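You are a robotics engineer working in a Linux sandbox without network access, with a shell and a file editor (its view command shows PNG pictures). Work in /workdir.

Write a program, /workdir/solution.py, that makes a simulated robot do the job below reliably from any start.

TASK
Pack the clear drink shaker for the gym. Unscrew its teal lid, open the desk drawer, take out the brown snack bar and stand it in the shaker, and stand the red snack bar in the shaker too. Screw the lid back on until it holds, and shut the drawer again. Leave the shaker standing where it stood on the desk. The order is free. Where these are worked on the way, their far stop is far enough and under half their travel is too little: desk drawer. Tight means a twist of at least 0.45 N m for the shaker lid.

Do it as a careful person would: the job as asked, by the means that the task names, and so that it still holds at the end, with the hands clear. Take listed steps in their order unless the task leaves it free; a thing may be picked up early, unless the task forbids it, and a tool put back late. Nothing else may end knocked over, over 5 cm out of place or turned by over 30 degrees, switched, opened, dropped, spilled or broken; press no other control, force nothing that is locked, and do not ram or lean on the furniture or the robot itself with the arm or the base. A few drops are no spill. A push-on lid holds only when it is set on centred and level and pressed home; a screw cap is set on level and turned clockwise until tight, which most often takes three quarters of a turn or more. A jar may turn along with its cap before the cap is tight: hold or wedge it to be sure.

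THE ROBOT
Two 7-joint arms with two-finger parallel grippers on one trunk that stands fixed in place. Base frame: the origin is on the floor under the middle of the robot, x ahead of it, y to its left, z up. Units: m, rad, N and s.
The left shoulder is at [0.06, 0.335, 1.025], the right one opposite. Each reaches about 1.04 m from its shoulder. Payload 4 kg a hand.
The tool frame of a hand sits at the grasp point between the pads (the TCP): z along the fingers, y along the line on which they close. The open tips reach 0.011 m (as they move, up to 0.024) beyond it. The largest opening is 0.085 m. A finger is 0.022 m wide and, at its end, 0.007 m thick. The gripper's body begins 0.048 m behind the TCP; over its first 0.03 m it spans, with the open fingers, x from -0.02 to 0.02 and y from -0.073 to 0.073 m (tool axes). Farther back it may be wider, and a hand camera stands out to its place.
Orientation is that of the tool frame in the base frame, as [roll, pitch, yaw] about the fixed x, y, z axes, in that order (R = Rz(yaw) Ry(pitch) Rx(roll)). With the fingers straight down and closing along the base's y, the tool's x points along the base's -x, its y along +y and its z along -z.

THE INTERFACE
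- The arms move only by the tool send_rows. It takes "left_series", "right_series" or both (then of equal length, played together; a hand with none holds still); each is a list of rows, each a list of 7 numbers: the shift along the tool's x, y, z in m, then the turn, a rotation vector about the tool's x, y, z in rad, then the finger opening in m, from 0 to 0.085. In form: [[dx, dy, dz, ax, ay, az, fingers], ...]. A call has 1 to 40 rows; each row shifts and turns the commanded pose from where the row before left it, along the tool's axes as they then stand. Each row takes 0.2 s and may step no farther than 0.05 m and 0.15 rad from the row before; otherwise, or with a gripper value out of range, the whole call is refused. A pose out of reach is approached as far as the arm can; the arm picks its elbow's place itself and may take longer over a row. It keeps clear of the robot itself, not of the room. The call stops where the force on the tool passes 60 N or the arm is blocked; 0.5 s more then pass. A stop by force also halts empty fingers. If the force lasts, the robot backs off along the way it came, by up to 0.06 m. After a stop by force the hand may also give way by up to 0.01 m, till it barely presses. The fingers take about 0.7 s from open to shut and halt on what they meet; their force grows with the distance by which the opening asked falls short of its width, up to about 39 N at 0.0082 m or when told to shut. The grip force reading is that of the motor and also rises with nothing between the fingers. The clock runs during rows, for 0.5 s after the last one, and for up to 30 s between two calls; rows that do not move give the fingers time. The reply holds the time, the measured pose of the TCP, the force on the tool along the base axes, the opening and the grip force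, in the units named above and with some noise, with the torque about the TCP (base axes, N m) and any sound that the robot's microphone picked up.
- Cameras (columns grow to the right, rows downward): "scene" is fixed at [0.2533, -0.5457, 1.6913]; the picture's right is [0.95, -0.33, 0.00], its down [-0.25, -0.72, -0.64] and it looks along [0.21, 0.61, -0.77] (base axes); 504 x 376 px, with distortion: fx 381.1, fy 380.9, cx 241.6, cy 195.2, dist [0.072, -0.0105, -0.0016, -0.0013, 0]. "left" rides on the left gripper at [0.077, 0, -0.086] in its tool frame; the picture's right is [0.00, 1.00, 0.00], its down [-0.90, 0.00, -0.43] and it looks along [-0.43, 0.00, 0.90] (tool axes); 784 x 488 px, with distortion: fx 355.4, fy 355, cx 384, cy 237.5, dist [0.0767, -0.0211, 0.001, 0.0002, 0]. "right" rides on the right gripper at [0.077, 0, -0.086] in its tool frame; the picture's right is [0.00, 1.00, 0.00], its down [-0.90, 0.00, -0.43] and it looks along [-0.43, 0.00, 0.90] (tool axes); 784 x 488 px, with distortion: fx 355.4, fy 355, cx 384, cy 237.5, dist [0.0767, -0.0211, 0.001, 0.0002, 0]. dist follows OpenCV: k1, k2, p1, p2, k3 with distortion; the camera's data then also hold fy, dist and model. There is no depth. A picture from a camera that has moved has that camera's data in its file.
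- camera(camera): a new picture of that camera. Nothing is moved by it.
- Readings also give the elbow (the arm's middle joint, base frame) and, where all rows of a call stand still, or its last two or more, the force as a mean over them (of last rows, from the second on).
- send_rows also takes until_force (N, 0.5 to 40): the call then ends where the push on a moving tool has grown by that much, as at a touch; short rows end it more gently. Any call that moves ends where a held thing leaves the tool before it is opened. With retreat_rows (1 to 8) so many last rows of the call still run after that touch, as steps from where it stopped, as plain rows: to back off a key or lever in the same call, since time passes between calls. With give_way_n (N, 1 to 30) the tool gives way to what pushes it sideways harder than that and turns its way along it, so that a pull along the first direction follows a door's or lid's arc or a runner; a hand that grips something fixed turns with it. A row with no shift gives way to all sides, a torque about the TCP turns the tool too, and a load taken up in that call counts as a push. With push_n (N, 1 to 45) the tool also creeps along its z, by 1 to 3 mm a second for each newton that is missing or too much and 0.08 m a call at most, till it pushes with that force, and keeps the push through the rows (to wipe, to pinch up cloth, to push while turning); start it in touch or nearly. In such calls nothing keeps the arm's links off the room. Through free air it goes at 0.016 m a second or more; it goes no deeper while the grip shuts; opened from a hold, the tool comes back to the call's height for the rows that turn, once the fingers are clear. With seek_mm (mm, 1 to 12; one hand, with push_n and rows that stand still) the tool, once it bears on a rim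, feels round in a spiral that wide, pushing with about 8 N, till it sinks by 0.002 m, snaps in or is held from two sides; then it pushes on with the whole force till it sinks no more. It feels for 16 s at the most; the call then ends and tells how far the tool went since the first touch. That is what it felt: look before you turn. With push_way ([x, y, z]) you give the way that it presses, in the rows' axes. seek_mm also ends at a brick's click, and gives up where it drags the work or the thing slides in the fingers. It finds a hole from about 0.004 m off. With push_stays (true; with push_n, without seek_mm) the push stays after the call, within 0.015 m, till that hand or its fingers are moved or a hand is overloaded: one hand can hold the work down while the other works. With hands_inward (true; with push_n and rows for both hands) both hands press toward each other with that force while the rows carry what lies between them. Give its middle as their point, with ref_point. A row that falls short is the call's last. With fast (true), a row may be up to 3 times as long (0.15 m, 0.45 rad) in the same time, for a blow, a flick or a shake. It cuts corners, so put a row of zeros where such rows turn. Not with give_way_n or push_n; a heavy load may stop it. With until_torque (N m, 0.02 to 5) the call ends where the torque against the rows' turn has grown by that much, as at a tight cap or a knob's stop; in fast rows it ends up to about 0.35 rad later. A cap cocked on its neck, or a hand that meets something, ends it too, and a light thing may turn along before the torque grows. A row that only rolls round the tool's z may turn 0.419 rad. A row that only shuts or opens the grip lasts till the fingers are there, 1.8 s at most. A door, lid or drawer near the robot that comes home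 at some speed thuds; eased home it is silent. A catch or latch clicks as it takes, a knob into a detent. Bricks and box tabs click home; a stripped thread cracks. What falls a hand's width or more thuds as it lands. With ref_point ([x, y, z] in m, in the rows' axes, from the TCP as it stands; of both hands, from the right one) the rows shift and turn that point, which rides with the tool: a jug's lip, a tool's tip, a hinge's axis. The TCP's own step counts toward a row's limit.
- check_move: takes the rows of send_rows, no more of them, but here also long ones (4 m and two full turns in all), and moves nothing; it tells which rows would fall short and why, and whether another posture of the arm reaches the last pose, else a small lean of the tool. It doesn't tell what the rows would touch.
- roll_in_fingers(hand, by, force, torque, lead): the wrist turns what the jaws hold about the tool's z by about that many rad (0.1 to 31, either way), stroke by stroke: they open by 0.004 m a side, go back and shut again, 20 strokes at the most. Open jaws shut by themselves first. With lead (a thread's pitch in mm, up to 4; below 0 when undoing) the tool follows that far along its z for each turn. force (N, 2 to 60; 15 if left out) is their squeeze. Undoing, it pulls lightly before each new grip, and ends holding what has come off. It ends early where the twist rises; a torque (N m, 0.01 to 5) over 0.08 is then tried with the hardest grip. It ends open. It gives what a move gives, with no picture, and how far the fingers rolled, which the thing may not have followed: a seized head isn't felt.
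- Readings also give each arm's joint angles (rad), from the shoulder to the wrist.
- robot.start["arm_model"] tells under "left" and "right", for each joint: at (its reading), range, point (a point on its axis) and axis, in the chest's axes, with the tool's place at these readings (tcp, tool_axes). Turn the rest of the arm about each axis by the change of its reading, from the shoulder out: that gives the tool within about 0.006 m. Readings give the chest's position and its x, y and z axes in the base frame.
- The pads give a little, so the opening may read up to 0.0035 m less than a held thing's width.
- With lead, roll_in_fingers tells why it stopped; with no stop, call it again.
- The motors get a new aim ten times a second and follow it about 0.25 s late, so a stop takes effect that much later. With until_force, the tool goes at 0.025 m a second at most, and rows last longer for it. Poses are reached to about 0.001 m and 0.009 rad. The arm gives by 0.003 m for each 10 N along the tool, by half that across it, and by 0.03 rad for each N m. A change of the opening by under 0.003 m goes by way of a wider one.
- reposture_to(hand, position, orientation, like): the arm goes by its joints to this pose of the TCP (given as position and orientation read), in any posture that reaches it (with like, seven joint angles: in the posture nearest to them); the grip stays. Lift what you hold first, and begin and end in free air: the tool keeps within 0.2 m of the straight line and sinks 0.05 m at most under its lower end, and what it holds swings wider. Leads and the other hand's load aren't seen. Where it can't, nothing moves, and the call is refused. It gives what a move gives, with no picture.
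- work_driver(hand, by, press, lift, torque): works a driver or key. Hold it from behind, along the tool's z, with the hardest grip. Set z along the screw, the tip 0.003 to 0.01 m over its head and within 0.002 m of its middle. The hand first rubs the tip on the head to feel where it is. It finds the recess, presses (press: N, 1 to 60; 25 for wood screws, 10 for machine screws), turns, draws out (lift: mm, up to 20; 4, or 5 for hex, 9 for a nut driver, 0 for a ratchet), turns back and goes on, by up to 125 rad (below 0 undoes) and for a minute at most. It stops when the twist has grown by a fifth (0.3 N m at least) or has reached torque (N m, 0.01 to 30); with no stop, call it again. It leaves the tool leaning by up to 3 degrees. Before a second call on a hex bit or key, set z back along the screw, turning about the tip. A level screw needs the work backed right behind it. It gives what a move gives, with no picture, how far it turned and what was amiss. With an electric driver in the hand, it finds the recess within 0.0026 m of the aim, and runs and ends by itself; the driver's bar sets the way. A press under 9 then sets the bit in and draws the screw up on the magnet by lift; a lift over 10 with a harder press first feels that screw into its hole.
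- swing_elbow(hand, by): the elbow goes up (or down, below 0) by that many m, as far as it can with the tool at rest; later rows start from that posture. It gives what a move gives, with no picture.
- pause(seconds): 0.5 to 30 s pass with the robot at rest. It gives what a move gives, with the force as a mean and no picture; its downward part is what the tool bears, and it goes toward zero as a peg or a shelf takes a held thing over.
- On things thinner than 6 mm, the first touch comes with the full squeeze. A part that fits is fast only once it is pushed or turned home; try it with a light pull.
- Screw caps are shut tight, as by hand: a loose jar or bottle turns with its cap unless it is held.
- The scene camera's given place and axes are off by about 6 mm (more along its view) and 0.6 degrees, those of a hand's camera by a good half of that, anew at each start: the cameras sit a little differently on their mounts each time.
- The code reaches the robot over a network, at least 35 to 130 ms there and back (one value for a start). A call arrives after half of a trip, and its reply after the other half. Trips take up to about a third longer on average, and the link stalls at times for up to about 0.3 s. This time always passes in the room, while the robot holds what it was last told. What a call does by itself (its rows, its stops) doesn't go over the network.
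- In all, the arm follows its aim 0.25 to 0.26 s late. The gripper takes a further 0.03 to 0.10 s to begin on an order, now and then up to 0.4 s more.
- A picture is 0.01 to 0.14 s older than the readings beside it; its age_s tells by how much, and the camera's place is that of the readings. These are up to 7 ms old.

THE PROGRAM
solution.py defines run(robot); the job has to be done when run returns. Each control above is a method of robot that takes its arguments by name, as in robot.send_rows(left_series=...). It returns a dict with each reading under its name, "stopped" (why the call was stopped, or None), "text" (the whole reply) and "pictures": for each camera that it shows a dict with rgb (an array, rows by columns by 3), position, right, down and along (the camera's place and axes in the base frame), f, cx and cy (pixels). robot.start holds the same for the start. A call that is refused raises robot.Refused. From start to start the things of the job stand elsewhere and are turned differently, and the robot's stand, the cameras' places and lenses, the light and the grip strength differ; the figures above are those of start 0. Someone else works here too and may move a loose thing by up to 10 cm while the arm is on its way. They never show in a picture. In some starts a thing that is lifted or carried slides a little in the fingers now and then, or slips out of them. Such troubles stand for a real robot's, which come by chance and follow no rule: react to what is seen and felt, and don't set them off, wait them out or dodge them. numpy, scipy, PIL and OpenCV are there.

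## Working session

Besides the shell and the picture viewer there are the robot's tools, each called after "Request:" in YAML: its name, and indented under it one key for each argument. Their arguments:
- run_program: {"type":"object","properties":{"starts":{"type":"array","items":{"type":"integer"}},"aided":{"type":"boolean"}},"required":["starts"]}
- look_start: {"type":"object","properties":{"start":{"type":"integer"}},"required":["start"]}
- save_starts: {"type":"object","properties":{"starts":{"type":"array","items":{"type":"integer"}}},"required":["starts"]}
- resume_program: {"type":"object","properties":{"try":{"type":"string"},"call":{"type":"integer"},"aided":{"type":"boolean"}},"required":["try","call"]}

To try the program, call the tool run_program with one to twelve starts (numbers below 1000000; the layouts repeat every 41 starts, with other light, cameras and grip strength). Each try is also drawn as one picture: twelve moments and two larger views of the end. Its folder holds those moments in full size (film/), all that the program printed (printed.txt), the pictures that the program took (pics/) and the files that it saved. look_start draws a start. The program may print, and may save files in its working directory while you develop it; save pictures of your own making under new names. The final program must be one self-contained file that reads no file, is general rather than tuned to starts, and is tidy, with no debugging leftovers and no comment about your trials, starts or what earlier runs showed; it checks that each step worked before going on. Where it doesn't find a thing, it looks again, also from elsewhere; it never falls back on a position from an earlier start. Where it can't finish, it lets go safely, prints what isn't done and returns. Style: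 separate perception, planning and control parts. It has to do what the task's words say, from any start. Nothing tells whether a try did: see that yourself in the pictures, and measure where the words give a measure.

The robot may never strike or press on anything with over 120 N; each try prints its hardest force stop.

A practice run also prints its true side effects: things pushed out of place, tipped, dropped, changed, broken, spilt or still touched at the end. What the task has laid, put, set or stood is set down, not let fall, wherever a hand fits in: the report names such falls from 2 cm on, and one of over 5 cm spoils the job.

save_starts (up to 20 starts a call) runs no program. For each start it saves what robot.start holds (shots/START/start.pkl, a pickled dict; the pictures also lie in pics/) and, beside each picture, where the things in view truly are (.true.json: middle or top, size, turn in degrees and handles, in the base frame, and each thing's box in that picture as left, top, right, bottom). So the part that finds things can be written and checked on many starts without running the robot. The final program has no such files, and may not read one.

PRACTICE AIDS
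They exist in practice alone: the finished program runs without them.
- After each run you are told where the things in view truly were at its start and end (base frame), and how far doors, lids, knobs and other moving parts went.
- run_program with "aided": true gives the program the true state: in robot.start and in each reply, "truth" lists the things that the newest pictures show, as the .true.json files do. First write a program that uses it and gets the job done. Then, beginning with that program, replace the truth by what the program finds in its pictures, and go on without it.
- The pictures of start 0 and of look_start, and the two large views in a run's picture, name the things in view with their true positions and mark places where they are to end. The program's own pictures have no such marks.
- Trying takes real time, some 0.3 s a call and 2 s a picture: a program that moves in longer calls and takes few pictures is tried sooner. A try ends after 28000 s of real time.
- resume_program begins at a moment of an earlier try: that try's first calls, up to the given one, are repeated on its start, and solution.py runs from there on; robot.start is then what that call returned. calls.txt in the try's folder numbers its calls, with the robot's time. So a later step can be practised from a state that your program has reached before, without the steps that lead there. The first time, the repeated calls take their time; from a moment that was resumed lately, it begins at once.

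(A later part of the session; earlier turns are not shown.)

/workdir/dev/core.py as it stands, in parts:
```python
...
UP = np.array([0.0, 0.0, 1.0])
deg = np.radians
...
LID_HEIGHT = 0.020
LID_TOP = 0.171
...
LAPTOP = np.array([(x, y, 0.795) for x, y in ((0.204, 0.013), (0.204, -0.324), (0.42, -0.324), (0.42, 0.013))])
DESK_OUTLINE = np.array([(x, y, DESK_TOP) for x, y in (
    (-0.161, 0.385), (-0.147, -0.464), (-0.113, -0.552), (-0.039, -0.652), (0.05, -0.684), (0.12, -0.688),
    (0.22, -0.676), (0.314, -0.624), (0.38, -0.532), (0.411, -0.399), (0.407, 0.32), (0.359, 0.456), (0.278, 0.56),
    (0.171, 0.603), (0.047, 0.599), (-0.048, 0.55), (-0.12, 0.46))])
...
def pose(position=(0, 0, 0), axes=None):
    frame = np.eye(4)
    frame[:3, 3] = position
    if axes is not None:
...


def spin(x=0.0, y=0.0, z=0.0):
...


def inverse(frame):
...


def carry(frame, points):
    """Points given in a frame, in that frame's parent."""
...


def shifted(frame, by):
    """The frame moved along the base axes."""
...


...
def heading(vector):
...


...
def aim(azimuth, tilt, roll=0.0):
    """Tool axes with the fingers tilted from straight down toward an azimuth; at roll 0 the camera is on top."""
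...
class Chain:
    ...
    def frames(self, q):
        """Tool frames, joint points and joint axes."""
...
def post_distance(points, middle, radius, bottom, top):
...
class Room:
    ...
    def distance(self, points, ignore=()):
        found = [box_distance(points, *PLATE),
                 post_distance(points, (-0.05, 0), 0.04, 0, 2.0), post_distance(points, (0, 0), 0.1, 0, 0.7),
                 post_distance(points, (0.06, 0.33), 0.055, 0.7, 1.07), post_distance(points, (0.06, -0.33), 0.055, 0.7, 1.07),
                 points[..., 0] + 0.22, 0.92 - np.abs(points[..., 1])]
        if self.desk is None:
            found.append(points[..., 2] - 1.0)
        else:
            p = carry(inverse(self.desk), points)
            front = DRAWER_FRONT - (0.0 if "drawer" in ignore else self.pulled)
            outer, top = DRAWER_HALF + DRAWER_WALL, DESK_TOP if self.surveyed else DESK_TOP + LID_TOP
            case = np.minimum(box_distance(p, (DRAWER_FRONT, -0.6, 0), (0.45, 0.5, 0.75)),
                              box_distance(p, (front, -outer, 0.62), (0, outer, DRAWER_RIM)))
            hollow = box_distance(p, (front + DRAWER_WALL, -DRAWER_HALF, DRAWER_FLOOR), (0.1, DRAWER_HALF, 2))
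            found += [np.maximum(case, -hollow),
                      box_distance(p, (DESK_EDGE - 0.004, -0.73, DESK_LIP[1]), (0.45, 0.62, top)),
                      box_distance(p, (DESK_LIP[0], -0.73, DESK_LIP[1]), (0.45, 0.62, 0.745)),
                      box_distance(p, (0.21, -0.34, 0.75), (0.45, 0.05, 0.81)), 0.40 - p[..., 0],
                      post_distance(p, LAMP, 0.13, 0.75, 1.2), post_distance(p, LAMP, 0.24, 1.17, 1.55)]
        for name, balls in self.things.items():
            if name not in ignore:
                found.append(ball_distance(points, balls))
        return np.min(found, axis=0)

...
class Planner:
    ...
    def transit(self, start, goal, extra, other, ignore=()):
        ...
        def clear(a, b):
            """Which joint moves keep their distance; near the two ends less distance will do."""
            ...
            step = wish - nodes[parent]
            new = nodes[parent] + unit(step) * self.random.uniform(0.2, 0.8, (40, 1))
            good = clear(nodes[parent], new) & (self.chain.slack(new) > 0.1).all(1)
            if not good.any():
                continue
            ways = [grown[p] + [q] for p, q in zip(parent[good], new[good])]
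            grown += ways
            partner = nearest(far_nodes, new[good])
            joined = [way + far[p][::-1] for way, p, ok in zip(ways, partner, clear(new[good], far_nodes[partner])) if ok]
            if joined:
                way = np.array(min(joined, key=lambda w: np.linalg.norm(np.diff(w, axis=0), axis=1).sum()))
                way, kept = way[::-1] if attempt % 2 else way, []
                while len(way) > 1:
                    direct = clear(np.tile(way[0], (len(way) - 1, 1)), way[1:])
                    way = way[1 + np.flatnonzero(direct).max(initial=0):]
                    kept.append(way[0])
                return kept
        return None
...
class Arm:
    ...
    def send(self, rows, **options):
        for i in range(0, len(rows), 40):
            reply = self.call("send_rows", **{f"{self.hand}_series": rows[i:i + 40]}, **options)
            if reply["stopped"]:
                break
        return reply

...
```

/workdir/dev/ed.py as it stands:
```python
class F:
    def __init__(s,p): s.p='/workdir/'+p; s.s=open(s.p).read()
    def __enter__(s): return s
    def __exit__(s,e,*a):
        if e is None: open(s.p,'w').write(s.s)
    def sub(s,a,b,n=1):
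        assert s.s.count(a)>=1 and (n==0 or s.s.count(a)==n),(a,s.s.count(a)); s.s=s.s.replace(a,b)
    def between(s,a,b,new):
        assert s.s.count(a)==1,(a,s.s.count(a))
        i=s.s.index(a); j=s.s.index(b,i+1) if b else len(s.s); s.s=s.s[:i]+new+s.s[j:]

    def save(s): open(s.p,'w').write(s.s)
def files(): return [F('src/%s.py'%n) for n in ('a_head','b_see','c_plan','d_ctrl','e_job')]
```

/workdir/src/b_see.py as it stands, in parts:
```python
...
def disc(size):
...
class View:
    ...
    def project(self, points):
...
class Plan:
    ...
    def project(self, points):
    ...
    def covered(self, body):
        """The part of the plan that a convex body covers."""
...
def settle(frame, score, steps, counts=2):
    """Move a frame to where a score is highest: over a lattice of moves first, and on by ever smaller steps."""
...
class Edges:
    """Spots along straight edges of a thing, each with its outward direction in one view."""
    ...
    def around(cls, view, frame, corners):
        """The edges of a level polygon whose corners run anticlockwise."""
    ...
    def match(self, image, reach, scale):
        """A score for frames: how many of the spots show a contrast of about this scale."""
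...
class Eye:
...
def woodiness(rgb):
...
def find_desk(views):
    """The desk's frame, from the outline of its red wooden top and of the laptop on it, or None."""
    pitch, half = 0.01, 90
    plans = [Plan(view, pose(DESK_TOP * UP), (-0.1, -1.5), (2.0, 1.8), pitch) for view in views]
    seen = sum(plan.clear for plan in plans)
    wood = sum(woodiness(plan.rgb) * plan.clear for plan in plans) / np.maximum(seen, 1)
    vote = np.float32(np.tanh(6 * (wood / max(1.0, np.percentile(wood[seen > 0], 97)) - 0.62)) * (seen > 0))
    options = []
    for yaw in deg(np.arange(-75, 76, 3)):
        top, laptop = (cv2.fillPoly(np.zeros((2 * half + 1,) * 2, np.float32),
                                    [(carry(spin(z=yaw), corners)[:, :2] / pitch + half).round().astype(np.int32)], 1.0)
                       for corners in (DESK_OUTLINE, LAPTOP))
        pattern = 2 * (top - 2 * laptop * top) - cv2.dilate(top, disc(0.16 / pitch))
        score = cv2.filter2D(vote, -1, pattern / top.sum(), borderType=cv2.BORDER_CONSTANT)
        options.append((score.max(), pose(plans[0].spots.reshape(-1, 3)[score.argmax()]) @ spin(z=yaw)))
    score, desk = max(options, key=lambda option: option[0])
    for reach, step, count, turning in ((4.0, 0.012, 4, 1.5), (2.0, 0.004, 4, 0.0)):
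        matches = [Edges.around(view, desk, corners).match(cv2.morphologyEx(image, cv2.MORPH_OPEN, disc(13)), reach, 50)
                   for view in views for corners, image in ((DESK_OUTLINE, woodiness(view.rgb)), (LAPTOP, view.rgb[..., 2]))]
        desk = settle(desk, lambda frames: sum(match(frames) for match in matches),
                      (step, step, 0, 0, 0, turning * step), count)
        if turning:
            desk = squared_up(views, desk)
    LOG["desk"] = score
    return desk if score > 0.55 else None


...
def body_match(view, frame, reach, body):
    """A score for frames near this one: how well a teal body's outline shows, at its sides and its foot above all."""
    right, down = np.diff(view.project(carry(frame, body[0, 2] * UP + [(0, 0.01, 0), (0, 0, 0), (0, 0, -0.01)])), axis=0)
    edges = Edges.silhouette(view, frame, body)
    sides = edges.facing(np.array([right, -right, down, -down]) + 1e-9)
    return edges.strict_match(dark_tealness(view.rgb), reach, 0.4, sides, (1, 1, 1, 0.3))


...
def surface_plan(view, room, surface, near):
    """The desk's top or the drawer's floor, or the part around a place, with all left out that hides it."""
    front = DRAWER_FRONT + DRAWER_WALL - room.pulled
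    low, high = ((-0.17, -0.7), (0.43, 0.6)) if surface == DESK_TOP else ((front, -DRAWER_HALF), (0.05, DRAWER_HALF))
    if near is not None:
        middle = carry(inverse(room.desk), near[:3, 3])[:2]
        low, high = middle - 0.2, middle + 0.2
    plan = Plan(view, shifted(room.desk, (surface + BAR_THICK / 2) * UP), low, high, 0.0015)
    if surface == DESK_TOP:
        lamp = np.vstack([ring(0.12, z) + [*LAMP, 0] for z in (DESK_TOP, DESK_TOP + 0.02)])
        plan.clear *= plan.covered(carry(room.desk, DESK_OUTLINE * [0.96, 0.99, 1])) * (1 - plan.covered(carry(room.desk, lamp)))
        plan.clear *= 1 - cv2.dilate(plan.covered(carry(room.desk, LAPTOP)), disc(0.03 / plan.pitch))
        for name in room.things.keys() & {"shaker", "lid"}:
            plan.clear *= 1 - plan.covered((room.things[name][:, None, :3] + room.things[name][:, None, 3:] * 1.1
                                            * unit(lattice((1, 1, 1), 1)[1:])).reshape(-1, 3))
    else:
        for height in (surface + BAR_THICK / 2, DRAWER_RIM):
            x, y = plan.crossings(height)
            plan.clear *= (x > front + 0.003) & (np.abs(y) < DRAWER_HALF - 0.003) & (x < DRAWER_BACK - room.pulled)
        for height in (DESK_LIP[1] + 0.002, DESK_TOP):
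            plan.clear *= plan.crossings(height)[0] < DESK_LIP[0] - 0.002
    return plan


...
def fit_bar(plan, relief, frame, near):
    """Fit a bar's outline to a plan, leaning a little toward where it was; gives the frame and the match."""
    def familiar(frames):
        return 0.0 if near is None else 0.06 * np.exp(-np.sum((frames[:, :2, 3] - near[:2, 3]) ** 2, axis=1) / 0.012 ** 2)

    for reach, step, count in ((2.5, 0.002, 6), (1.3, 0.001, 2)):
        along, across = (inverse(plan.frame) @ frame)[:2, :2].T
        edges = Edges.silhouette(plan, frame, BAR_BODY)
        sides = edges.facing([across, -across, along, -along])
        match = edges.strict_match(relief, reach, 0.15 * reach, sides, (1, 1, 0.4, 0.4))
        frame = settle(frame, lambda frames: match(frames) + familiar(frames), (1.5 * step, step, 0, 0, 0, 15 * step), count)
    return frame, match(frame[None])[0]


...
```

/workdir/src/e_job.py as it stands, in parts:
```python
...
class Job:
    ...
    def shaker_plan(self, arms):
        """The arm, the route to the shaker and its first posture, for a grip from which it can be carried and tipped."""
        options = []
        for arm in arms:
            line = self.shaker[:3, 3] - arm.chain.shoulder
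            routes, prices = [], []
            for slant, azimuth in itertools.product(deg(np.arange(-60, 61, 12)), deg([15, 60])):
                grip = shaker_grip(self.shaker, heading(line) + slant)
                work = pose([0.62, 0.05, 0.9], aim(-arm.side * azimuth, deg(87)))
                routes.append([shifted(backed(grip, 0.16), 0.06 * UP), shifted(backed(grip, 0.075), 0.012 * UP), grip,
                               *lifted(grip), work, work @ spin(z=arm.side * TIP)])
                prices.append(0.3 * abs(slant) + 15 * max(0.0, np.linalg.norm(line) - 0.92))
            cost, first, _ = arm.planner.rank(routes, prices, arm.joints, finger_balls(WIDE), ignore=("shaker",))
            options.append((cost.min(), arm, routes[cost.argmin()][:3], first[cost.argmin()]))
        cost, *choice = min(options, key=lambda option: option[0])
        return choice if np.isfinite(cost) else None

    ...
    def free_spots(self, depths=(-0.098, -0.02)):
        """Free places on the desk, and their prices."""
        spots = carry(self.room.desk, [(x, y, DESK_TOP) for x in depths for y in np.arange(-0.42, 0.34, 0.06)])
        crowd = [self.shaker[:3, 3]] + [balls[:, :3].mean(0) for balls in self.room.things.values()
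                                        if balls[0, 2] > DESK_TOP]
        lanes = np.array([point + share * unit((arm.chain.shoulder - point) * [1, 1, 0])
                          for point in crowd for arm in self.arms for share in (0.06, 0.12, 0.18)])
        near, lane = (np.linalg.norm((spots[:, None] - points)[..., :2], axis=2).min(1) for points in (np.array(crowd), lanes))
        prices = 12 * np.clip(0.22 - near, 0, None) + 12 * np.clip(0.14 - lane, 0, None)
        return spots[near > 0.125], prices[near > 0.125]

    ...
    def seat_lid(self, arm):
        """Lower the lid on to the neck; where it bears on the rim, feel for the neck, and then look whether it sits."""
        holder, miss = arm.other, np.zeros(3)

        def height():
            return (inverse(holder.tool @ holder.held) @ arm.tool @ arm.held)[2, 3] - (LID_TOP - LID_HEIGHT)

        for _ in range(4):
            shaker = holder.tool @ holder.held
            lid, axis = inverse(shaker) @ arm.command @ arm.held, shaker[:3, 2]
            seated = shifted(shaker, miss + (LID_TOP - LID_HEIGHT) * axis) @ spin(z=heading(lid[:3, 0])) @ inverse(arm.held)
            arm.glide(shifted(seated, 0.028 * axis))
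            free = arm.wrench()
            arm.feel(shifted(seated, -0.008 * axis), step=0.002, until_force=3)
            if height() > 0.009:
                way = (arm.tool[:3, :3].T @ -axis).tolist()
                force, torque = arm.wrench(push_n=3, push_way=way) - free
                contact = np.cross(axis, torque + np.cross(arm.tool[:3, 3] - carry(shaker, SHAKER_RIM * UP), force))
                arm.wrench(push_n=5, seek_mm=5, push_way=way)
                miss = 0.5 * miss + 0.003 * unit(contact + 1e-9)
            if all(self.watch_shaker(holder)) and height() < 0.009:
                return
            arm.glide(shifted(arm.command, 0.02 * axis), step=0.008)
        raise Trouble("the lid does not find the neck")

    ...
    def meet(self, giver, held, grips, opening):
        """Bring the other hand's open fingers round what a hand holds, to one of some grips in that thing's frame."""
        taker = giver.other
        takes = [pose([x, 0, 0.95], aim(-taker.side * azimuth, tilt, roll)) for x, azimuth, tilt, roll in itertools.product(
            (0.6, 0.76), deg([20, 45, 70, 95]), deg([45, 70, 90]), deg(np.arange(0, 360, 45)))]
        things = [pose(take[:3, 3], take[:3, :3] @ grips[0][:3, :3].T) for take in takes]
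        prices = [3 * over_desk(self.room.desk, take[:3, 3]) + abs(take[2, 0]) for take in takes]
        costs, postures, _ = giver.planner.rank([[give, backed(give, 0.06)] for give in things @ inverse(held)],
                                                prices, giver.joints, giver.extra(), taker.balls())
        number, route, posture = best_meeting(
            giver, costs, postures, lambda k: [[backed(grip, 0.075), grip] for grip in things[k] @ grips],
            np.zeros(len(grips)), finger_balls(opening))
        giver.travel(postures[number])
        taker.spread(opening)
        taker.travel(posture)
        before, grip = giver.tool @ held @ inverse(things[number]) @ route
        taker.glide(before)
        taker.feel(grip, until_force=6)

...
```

```bash
cd /workdir/dev && python - <<'E'
from ed import *
a,b,c,d,e=files()
b.sub('''    for reach, step, count, turning in ((4.0, 0.012, 4, 1.5), (2.0, 0.004, 4, 0.0)):
        matches = [Edges.around(view, desk, corners).match(cv2.morphologyEx(image, cv2.MORPH_OPEN, disc(13)), reach, 50)
                   for view in views for corners, image in ((DESK_OUTLINE, woodiness(view.rgb)), (LAPTOP, view.rgb[..., 2]))]
''','''    outlines = [(view, corners, cv2.morphologyEx(image, cv2.MORPH_OPEN, disc(13))) for view in views
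                for corners, image in ((DESK_OUTLINE, woodiness(view.rgb)), (LAPTOP, view.rgb[..., 2]))]
    for reach, step, count, turning in ((4.0, 0.012, 4, 1.5), (2.0, 0.004, 4, 0.0)):
        matches = [Edges.around(view, desk, corners).match(image, reach, 50) for view, corners, image in outlines]
''')
b.sub('''    right, down = np.diff(view.project(carry(frame, body[0, 2] * UP + [(0, 0.01, 0), (0, 0, 0), (0, 0, -0.01)])), axis=0)
''','''    marks = body[0, 2] * UP + [(0, 0.01, 0), (0, 0, 0), (0, 0, -0.01)]
    right, down = np.diff(view.project(carry(frame, marks)), axis=0)
''')
b.sub('''        plan.clear *= plan.covered(carry(room.desk, DESK_OUTLINE * [0.96, 0.99, 1])) * (1 - plan.covered(carry(room.desk, lamp)))
''','''        plan.clear *= plan.covered(carry(room.desk, DESK_OUTLINE * [0.96, 0.99, 1]))
        plan.clear *= 1 - plan.covered(carry(room.desk, lamp))
''')
b.sub('''        return 0.0 if near is None else 0.06 * np.exp(-np.sum((frames[:, :2, 3] - near[:2, 3]) ** 2, axis=1) / 0.012 ** 2)
''','''        apart = np.inf if near is None else np.linalg.norm(frames[:, :2, 3] - near[:2, 3], axis=1)
        return 0.06 * np.exp(-(apart / 0.012) ** 2)
''')
b.sub('''        frame = settle(frame, lambda frames: match(frames) + familiar(frames), (1.5 * step, step, 0, 0, 0, 15 * step), count)
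''','''        frame = settle(frame, lambda frames: match(frames) + familiar(frames),
                       (1.5 * step, step, 0, 0, 0, 15 * step), count)
''')
c.sub('''                 post_distance(points, (0.06, 0.33), 0.055, 0.7, 1.07), post_distance(points, (0.06, -0.33), 0.055, 0.7, 1.07),
''','''                 *(post_distance(points, (0.06, side), 0.055, 0.7, 1.07) for side in (0.33, -0.33)),
''')
c.sub('''            joined = [way + far[p][::-1] for way, p, ok in zip(ways, partner, clear(new[good], far_nodes[partner])) if ok]
''','''            linked = clear(new[good], far_nodes[partner])
            joined = [way + far[p][::-1] for way, p, ok in zip(ways, partner, linked) if ok]
''')
e.sub("The arm, the route to the shaker and its first posture, for a grip from which it can be carried and tipped.","The arm, the route and its first posture for a grip on the shaker from which it can be tipped, or None.")
e.sub('''        near, lane = (np.linalg.norm((spots[:, None] - points)[..., :2], axis=2).min(1) for points in (np.array(crowd), lanes))
''','''        near, lane = (np.linalg.norm((spots[:, None] - points)[..., :2], axis=2).min(1) for points in (crowd, lanes))
''')
e.sub('''            seated = shifted(shaker, miss + (LID_TOP - LID_HEIGHT) * axis) @ spin(z=heading(lid[:3, 0])) @ inverse(arm.held)
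''','''            neck = shifted(shaker, miss + (LID_TOP - LID_HEIGHT) * axis)
            seated = neck @ spin(z=heading(lid[:3, 0])) @ inverse(arm.held)
''')
e.sub('''        takes = [pose([x, 0, 0.95], aim(-taker.side * azimuth, tilt, roll)) for x, azimuth, tilt, roll in itertools.product(
            (0.6, 0.76), deg([20, 45, 70, 95]), deg([45, 70, 90]), deg(np.arange(0, 360, 45)))]
''','''        ways = itertools.product((0.6, 0.76), deg([20, 45, 70, 95]), deg([45, 70, 90]), deg(np.arange(0, 360, 45)))
        takes = [pose([x, 0, 0.95], aim(-taker.side * azimuth, tilt, roll)) for x, azimuth, tilt, roll in ways]
''')
for f in (b,c,e): f.save()
E
cd .. && ./build; awk 'length>120{print FILENAME":"FNR": "$0}' src/*.py; sed -n '/== cap/,/== shut/p' runs/037_start103/log.txt | cut -c1-150 | tail -n 16; grep -h -i -E 'sound|heard|click|thud' runs/03*/log.txt | head -3; tail -n 75 runs/037_start103/calls.txt | head -40 | tr '\n' ';' | sed 's/ send_rows//g'; cat dev/model.py
```

```text
   HOVER lid-shaker (0.0 0.0 107.0) tilt 0 0 lid err (0.0 -0.3)
332 r put_lid_on/seat_lid (579.2 -139.7 993.6) F [-0.6  0.1 -1.2] Mz -0.00 w 75.0 row 17 (right): F
333   see shaker_in_fingers seat_lid/watch_shaker (-0.3 0.4 -0.1) [1.   1.29] True
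334    held l shaker (-0.4 -0.1 0.4) tilt 0 cap/put_lid_on F [ 0.5  0.3 -1.2] [-0.4 -0.1 -0.1]
344   see shaker_in_fingers present/watch_shaker (-0.1 0.2 0.8) [1.   1.37] True
345    held l shaker (-0.7 -0.2 0.2) tilt 0 cap F [ 0.2  0.8 -2.6] [ 0.1 -0.3  0.4]
347 r screw_tight/grip_lid (580.7 -140.7 991.3) F [-0.5  1.   1. ] Mz -0.01 w 75.1 
348 r cap/screw_tight (581.2 -140.9 989.1) F [-0.3 -0.4  4.2] Mz -0.08 w 75.1 
   STROKE 2.30 False
352 r screw_tight/grip_lid (580.3 -141.3 988.4) F [-0.8 -0.5  0.7] Mz 0.04 w 74.9 
353 r cap/screw_tight (581.7 -140.3 987.1) F [ 1.1 -0.2  1.7] Mz 0.34 w 74.9 row 18 (right): the torque grew by the amount asked; the commanded pos
   STROKE 2.13 True
366   see shaker_in_fingers return_shaker/watch_shaker (-0.5 1.0 -0.4) [1.   0.89] True
367    held l shaker (0.1 0.2 0.9) tilt 1 cap/return_shaker F [-0.2  0.3 -2.1] [-0.5  0.5 -0.5]
369 l cap/return_shaker (906.3 200.6 855.9) F [ 1.   0.3 -0.5] Mz -0.03 w 79.0 row 6 (left): F
== shut_drawer call 372 t 759.1
389 l shut_drawer/slide_drawer (698.1 -280.4 666.9) F [-0.7  0.7  2.3] Mz 0.11 w 12.2 row 15 (left): F heard: thud
448 l shut_drawer/slide_drawer (699.0 -136.5 670.2) F [-2.1  1.5  2.1] Mz 0.14 w 12.1 row 15 (left): F heard: thud
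380 l shut_drawer/slide_drawer (698.1 -133.4 666.8) F [-1.   1.4  2.7] Mz 0.15 w 11.7 row 15 (left): F heard: thud
334 680.3 s;335 681.6 s;336 684.7 s reposture_to;337 687.8 s reposture_to;338 690.8 s reposture_to;339 693.9 s reposture_to;340 697.5 s;341 700.0 s reposture_to;342 702.7 s reposture_to;343 705.2 s reposture_to;344 705.2 s camera;345 707.2 s;346 710.2 s;347 711.9 s;348 716.0 s;349 717.2 s;350 721.4 s;351 722.1 s;352 723.8 s;353 728.0 s;354 728.9 s;355 730.3 s;356 731.4 s;357 732.4 s;358 733.4 s;359 734.5 s;360 735.7 s;361 736.9 s;362 738.0 s;363 740.6 s reposture_to;364 743.1 s reposture_to;365 743.9 s;366 743.9 s camera;367 750.4 s;368 752.6 s;369 754.3 s;370 755.4 s;371 757.6 s;372 759.1 s;373 762.0 s reposture_to;MODEL='800495ed060000000000007d94288c0961726d5f6d6f64656c947d94288c046c656674947d94288c026174945d9428473fdb35d249e44fa0473fa98f1d3ed527e547bfbed4801f75104d473ff4beea209aaa3b473f7906cca2db61bb473ffcb95810624dd3474004c7d2c7b890d6658c0572616e6765945d94285d942847c0086f44912988904740086f4491298890655d942847c00197c6fbd273d647400197c6fbd273d6655d942847c0086f44912988904740086f4491298890655d9428473fa1dfb9389b52004740043eef5ec80c74655d942847c0086f44912988904740086f4491298890655d942847c00056191148fda047400056191148fda0655d942847c0086f44912988904740086f449129889065658c05706f696e74945d94285d9428473faeb851eb851eb8473fd51eb851eb851f47bfc06f694467381d655d9428473fafd8adab9f559b473fd56f0068db8bac470000000000000000655d9428473fb30be0ded288ce473fd58793dd97f62b473fcae48e8a71de6a655d9428473fb4a8c154c985f0473fd4e703afb7e910473fdae631f8a0902e655d9428473fd013a92a305532473fcba5e353f7ced9473fddde69ad42c3ca655d9428473fd5ba5e353f7cee473fc4c985f06f6944473fdf6113404ea4a9655d9428473fd5b8bac710cb29473fc4c2f837b4a234473fd4aa64c2f837b565658c0461786973945d94285d942847000000000000000047000000000000000047bff0000000000000655d9428473fda666666666666473fed26e978d4fdf4470000000000000000655d9428473fa74bc6a7ef9db247bf95182a9930be0e473feff62b6ae7d567655d9428473fe09930be0ded29473feb5b573eab367a47bf789374bc6a7efa655d9428473feab1c432ca57a847bfe025aee631f8a1473fcc816f0068db8c655d9428473fe0902de00d1b71473feb6113404ea4a9470000000000000000655d9428473f1a36e2eb1c432d47bf1a36e2eb1c432d47bff000000000000065658c06736c69646573945d942889898989898989658c03746370945d9428473fd5b8bac710cb29473fc4c2f837b4a234473fc72474538ef34d658c09746f6f6c5f61786573945d94285d942847bff000000000000047bf1a36e2eb1c432d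47bf1a36e2eb1c432d655d942847bf1a36e2eb1c432d473ff000000000000047bf1a36e2eb1c432d655d9428473f1a36e2eb1c432d47bf1a36e2eb1c432d47bff00000000000006565758c057269676874947d942868055d9428473fe3d527e5215769473fc1c8754f3775b847bf657689ca18bd66473ff42dc0980b2420473f36f0068db8bac7473ffbdd249e44fa0547400427b0b39192646568075d94285d942847c0086f44912988904740086f4491298890655d942847c00197c6fbd273d647400197c6fbd273d6655d942847c0086f44912988904740086f4491298890655d9428473fa1dfb9389b52004740043eef5ec80c74655d942847c0086f44912988904740086f4491298890655d942847c00056191148fda047400056191148fda0655d942847c0086f44912988904740086f4491298890656568105d94285d9428473faeb851eb851eb847bfd51eb851eb851f47bfc06f694467381d655d9428473fb027525460aa6547bfd566cf41f212d7470000000000000000655d9428473fb72b020c49ba5e47bfd4a71de69ad42c473fcaacd9e83e425b655d9428473fbc49ba5e353f7d47bfd33d07c84b5dcc473fdaab367a0f9097655d9428473fd1844d013a92a347bfc67d566cf41f21473fdcef34d6a161e5655d9428473fd6f0068db8bac747bfbd5cfaacd9e83e473fde17c1bda5119d655d9428473fd6ee631f8a090347bfbd4fdf3b645a1d473fd35f6fd21ff2e5656568195d94285d9428470000000000000000470000000000000000473ff0000000000000655d942847bfe295e9e1b089a0473fea0c49ba5e353f470000000000000000655d942847bfbcd9e83e425aee47bfb495182a9930be47bfefb15b573eab36655d942847bfe2a71de69ad42c473fea000000000000473f3a36e2eb1c432d655d942847bfe9a027525460aa47bfe2617c1bda511a47bfc5c28f5c28f5c3655d942847bfe2a71de69ad42c473fea00d1b71758e2470000000000000000655d942847bf1a36e2eb1c432d47bf1a36e2eb1c432d473ff0000000000000656568225d9428898989898989896568245d9428473fd6f0068db8bac747bfbd4fdf3b645a1d473fc48e8a71de69ad6568265d94285d942847bff000000000000047000000000000000047bf1a36e2eb1c432d655d9428470000000000000000473ff0000000000000473f1a36e2eb1c432d655d9428473f1a36e2eb1c432d473f1a36e2eb1c432d47bff0000000000000656575758c0e636865737420706f736974696f6e945d9428473f1a36e2eb1c432d470000000000000000473ff065fd8adab9f565752e'
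```

```bash
cd /workdir && ls && wc -l src/*.py && cat build
```

```text
__pycache__
build
dev
pics
runs
shots
solution.py
src
src_bak1
src_bak2
src_bak3
src_bak4
start0
tab.py
   140 src/a_head.py
   572 src/b_see.py
   446 src/c_plan.py
   171 src/d_ctrl.py
   907 src/e_job.py
  2236 total
#!/bin/bash
# build [stub] [extra files] : development build of solution.py
cd /workdir
if [ "$1" = final ]; then cat src/a_head.py src/b_see.py src/c_plan.py src/d_ctrl.py src/e_job.py | grep -v "^ *LOG" > solution.py; exit; fi
cat src/a_head.py $(ls src/b_see.py 2>/dev/null) src/c_plan.py src/d_ctrl.py src/e_job.py > dev/core.py
cat dev/core.py dev/hook.py $(for f in "$@"; do echo dev/$f.py; done) > solution.py
python -m py_compile solution.py
```

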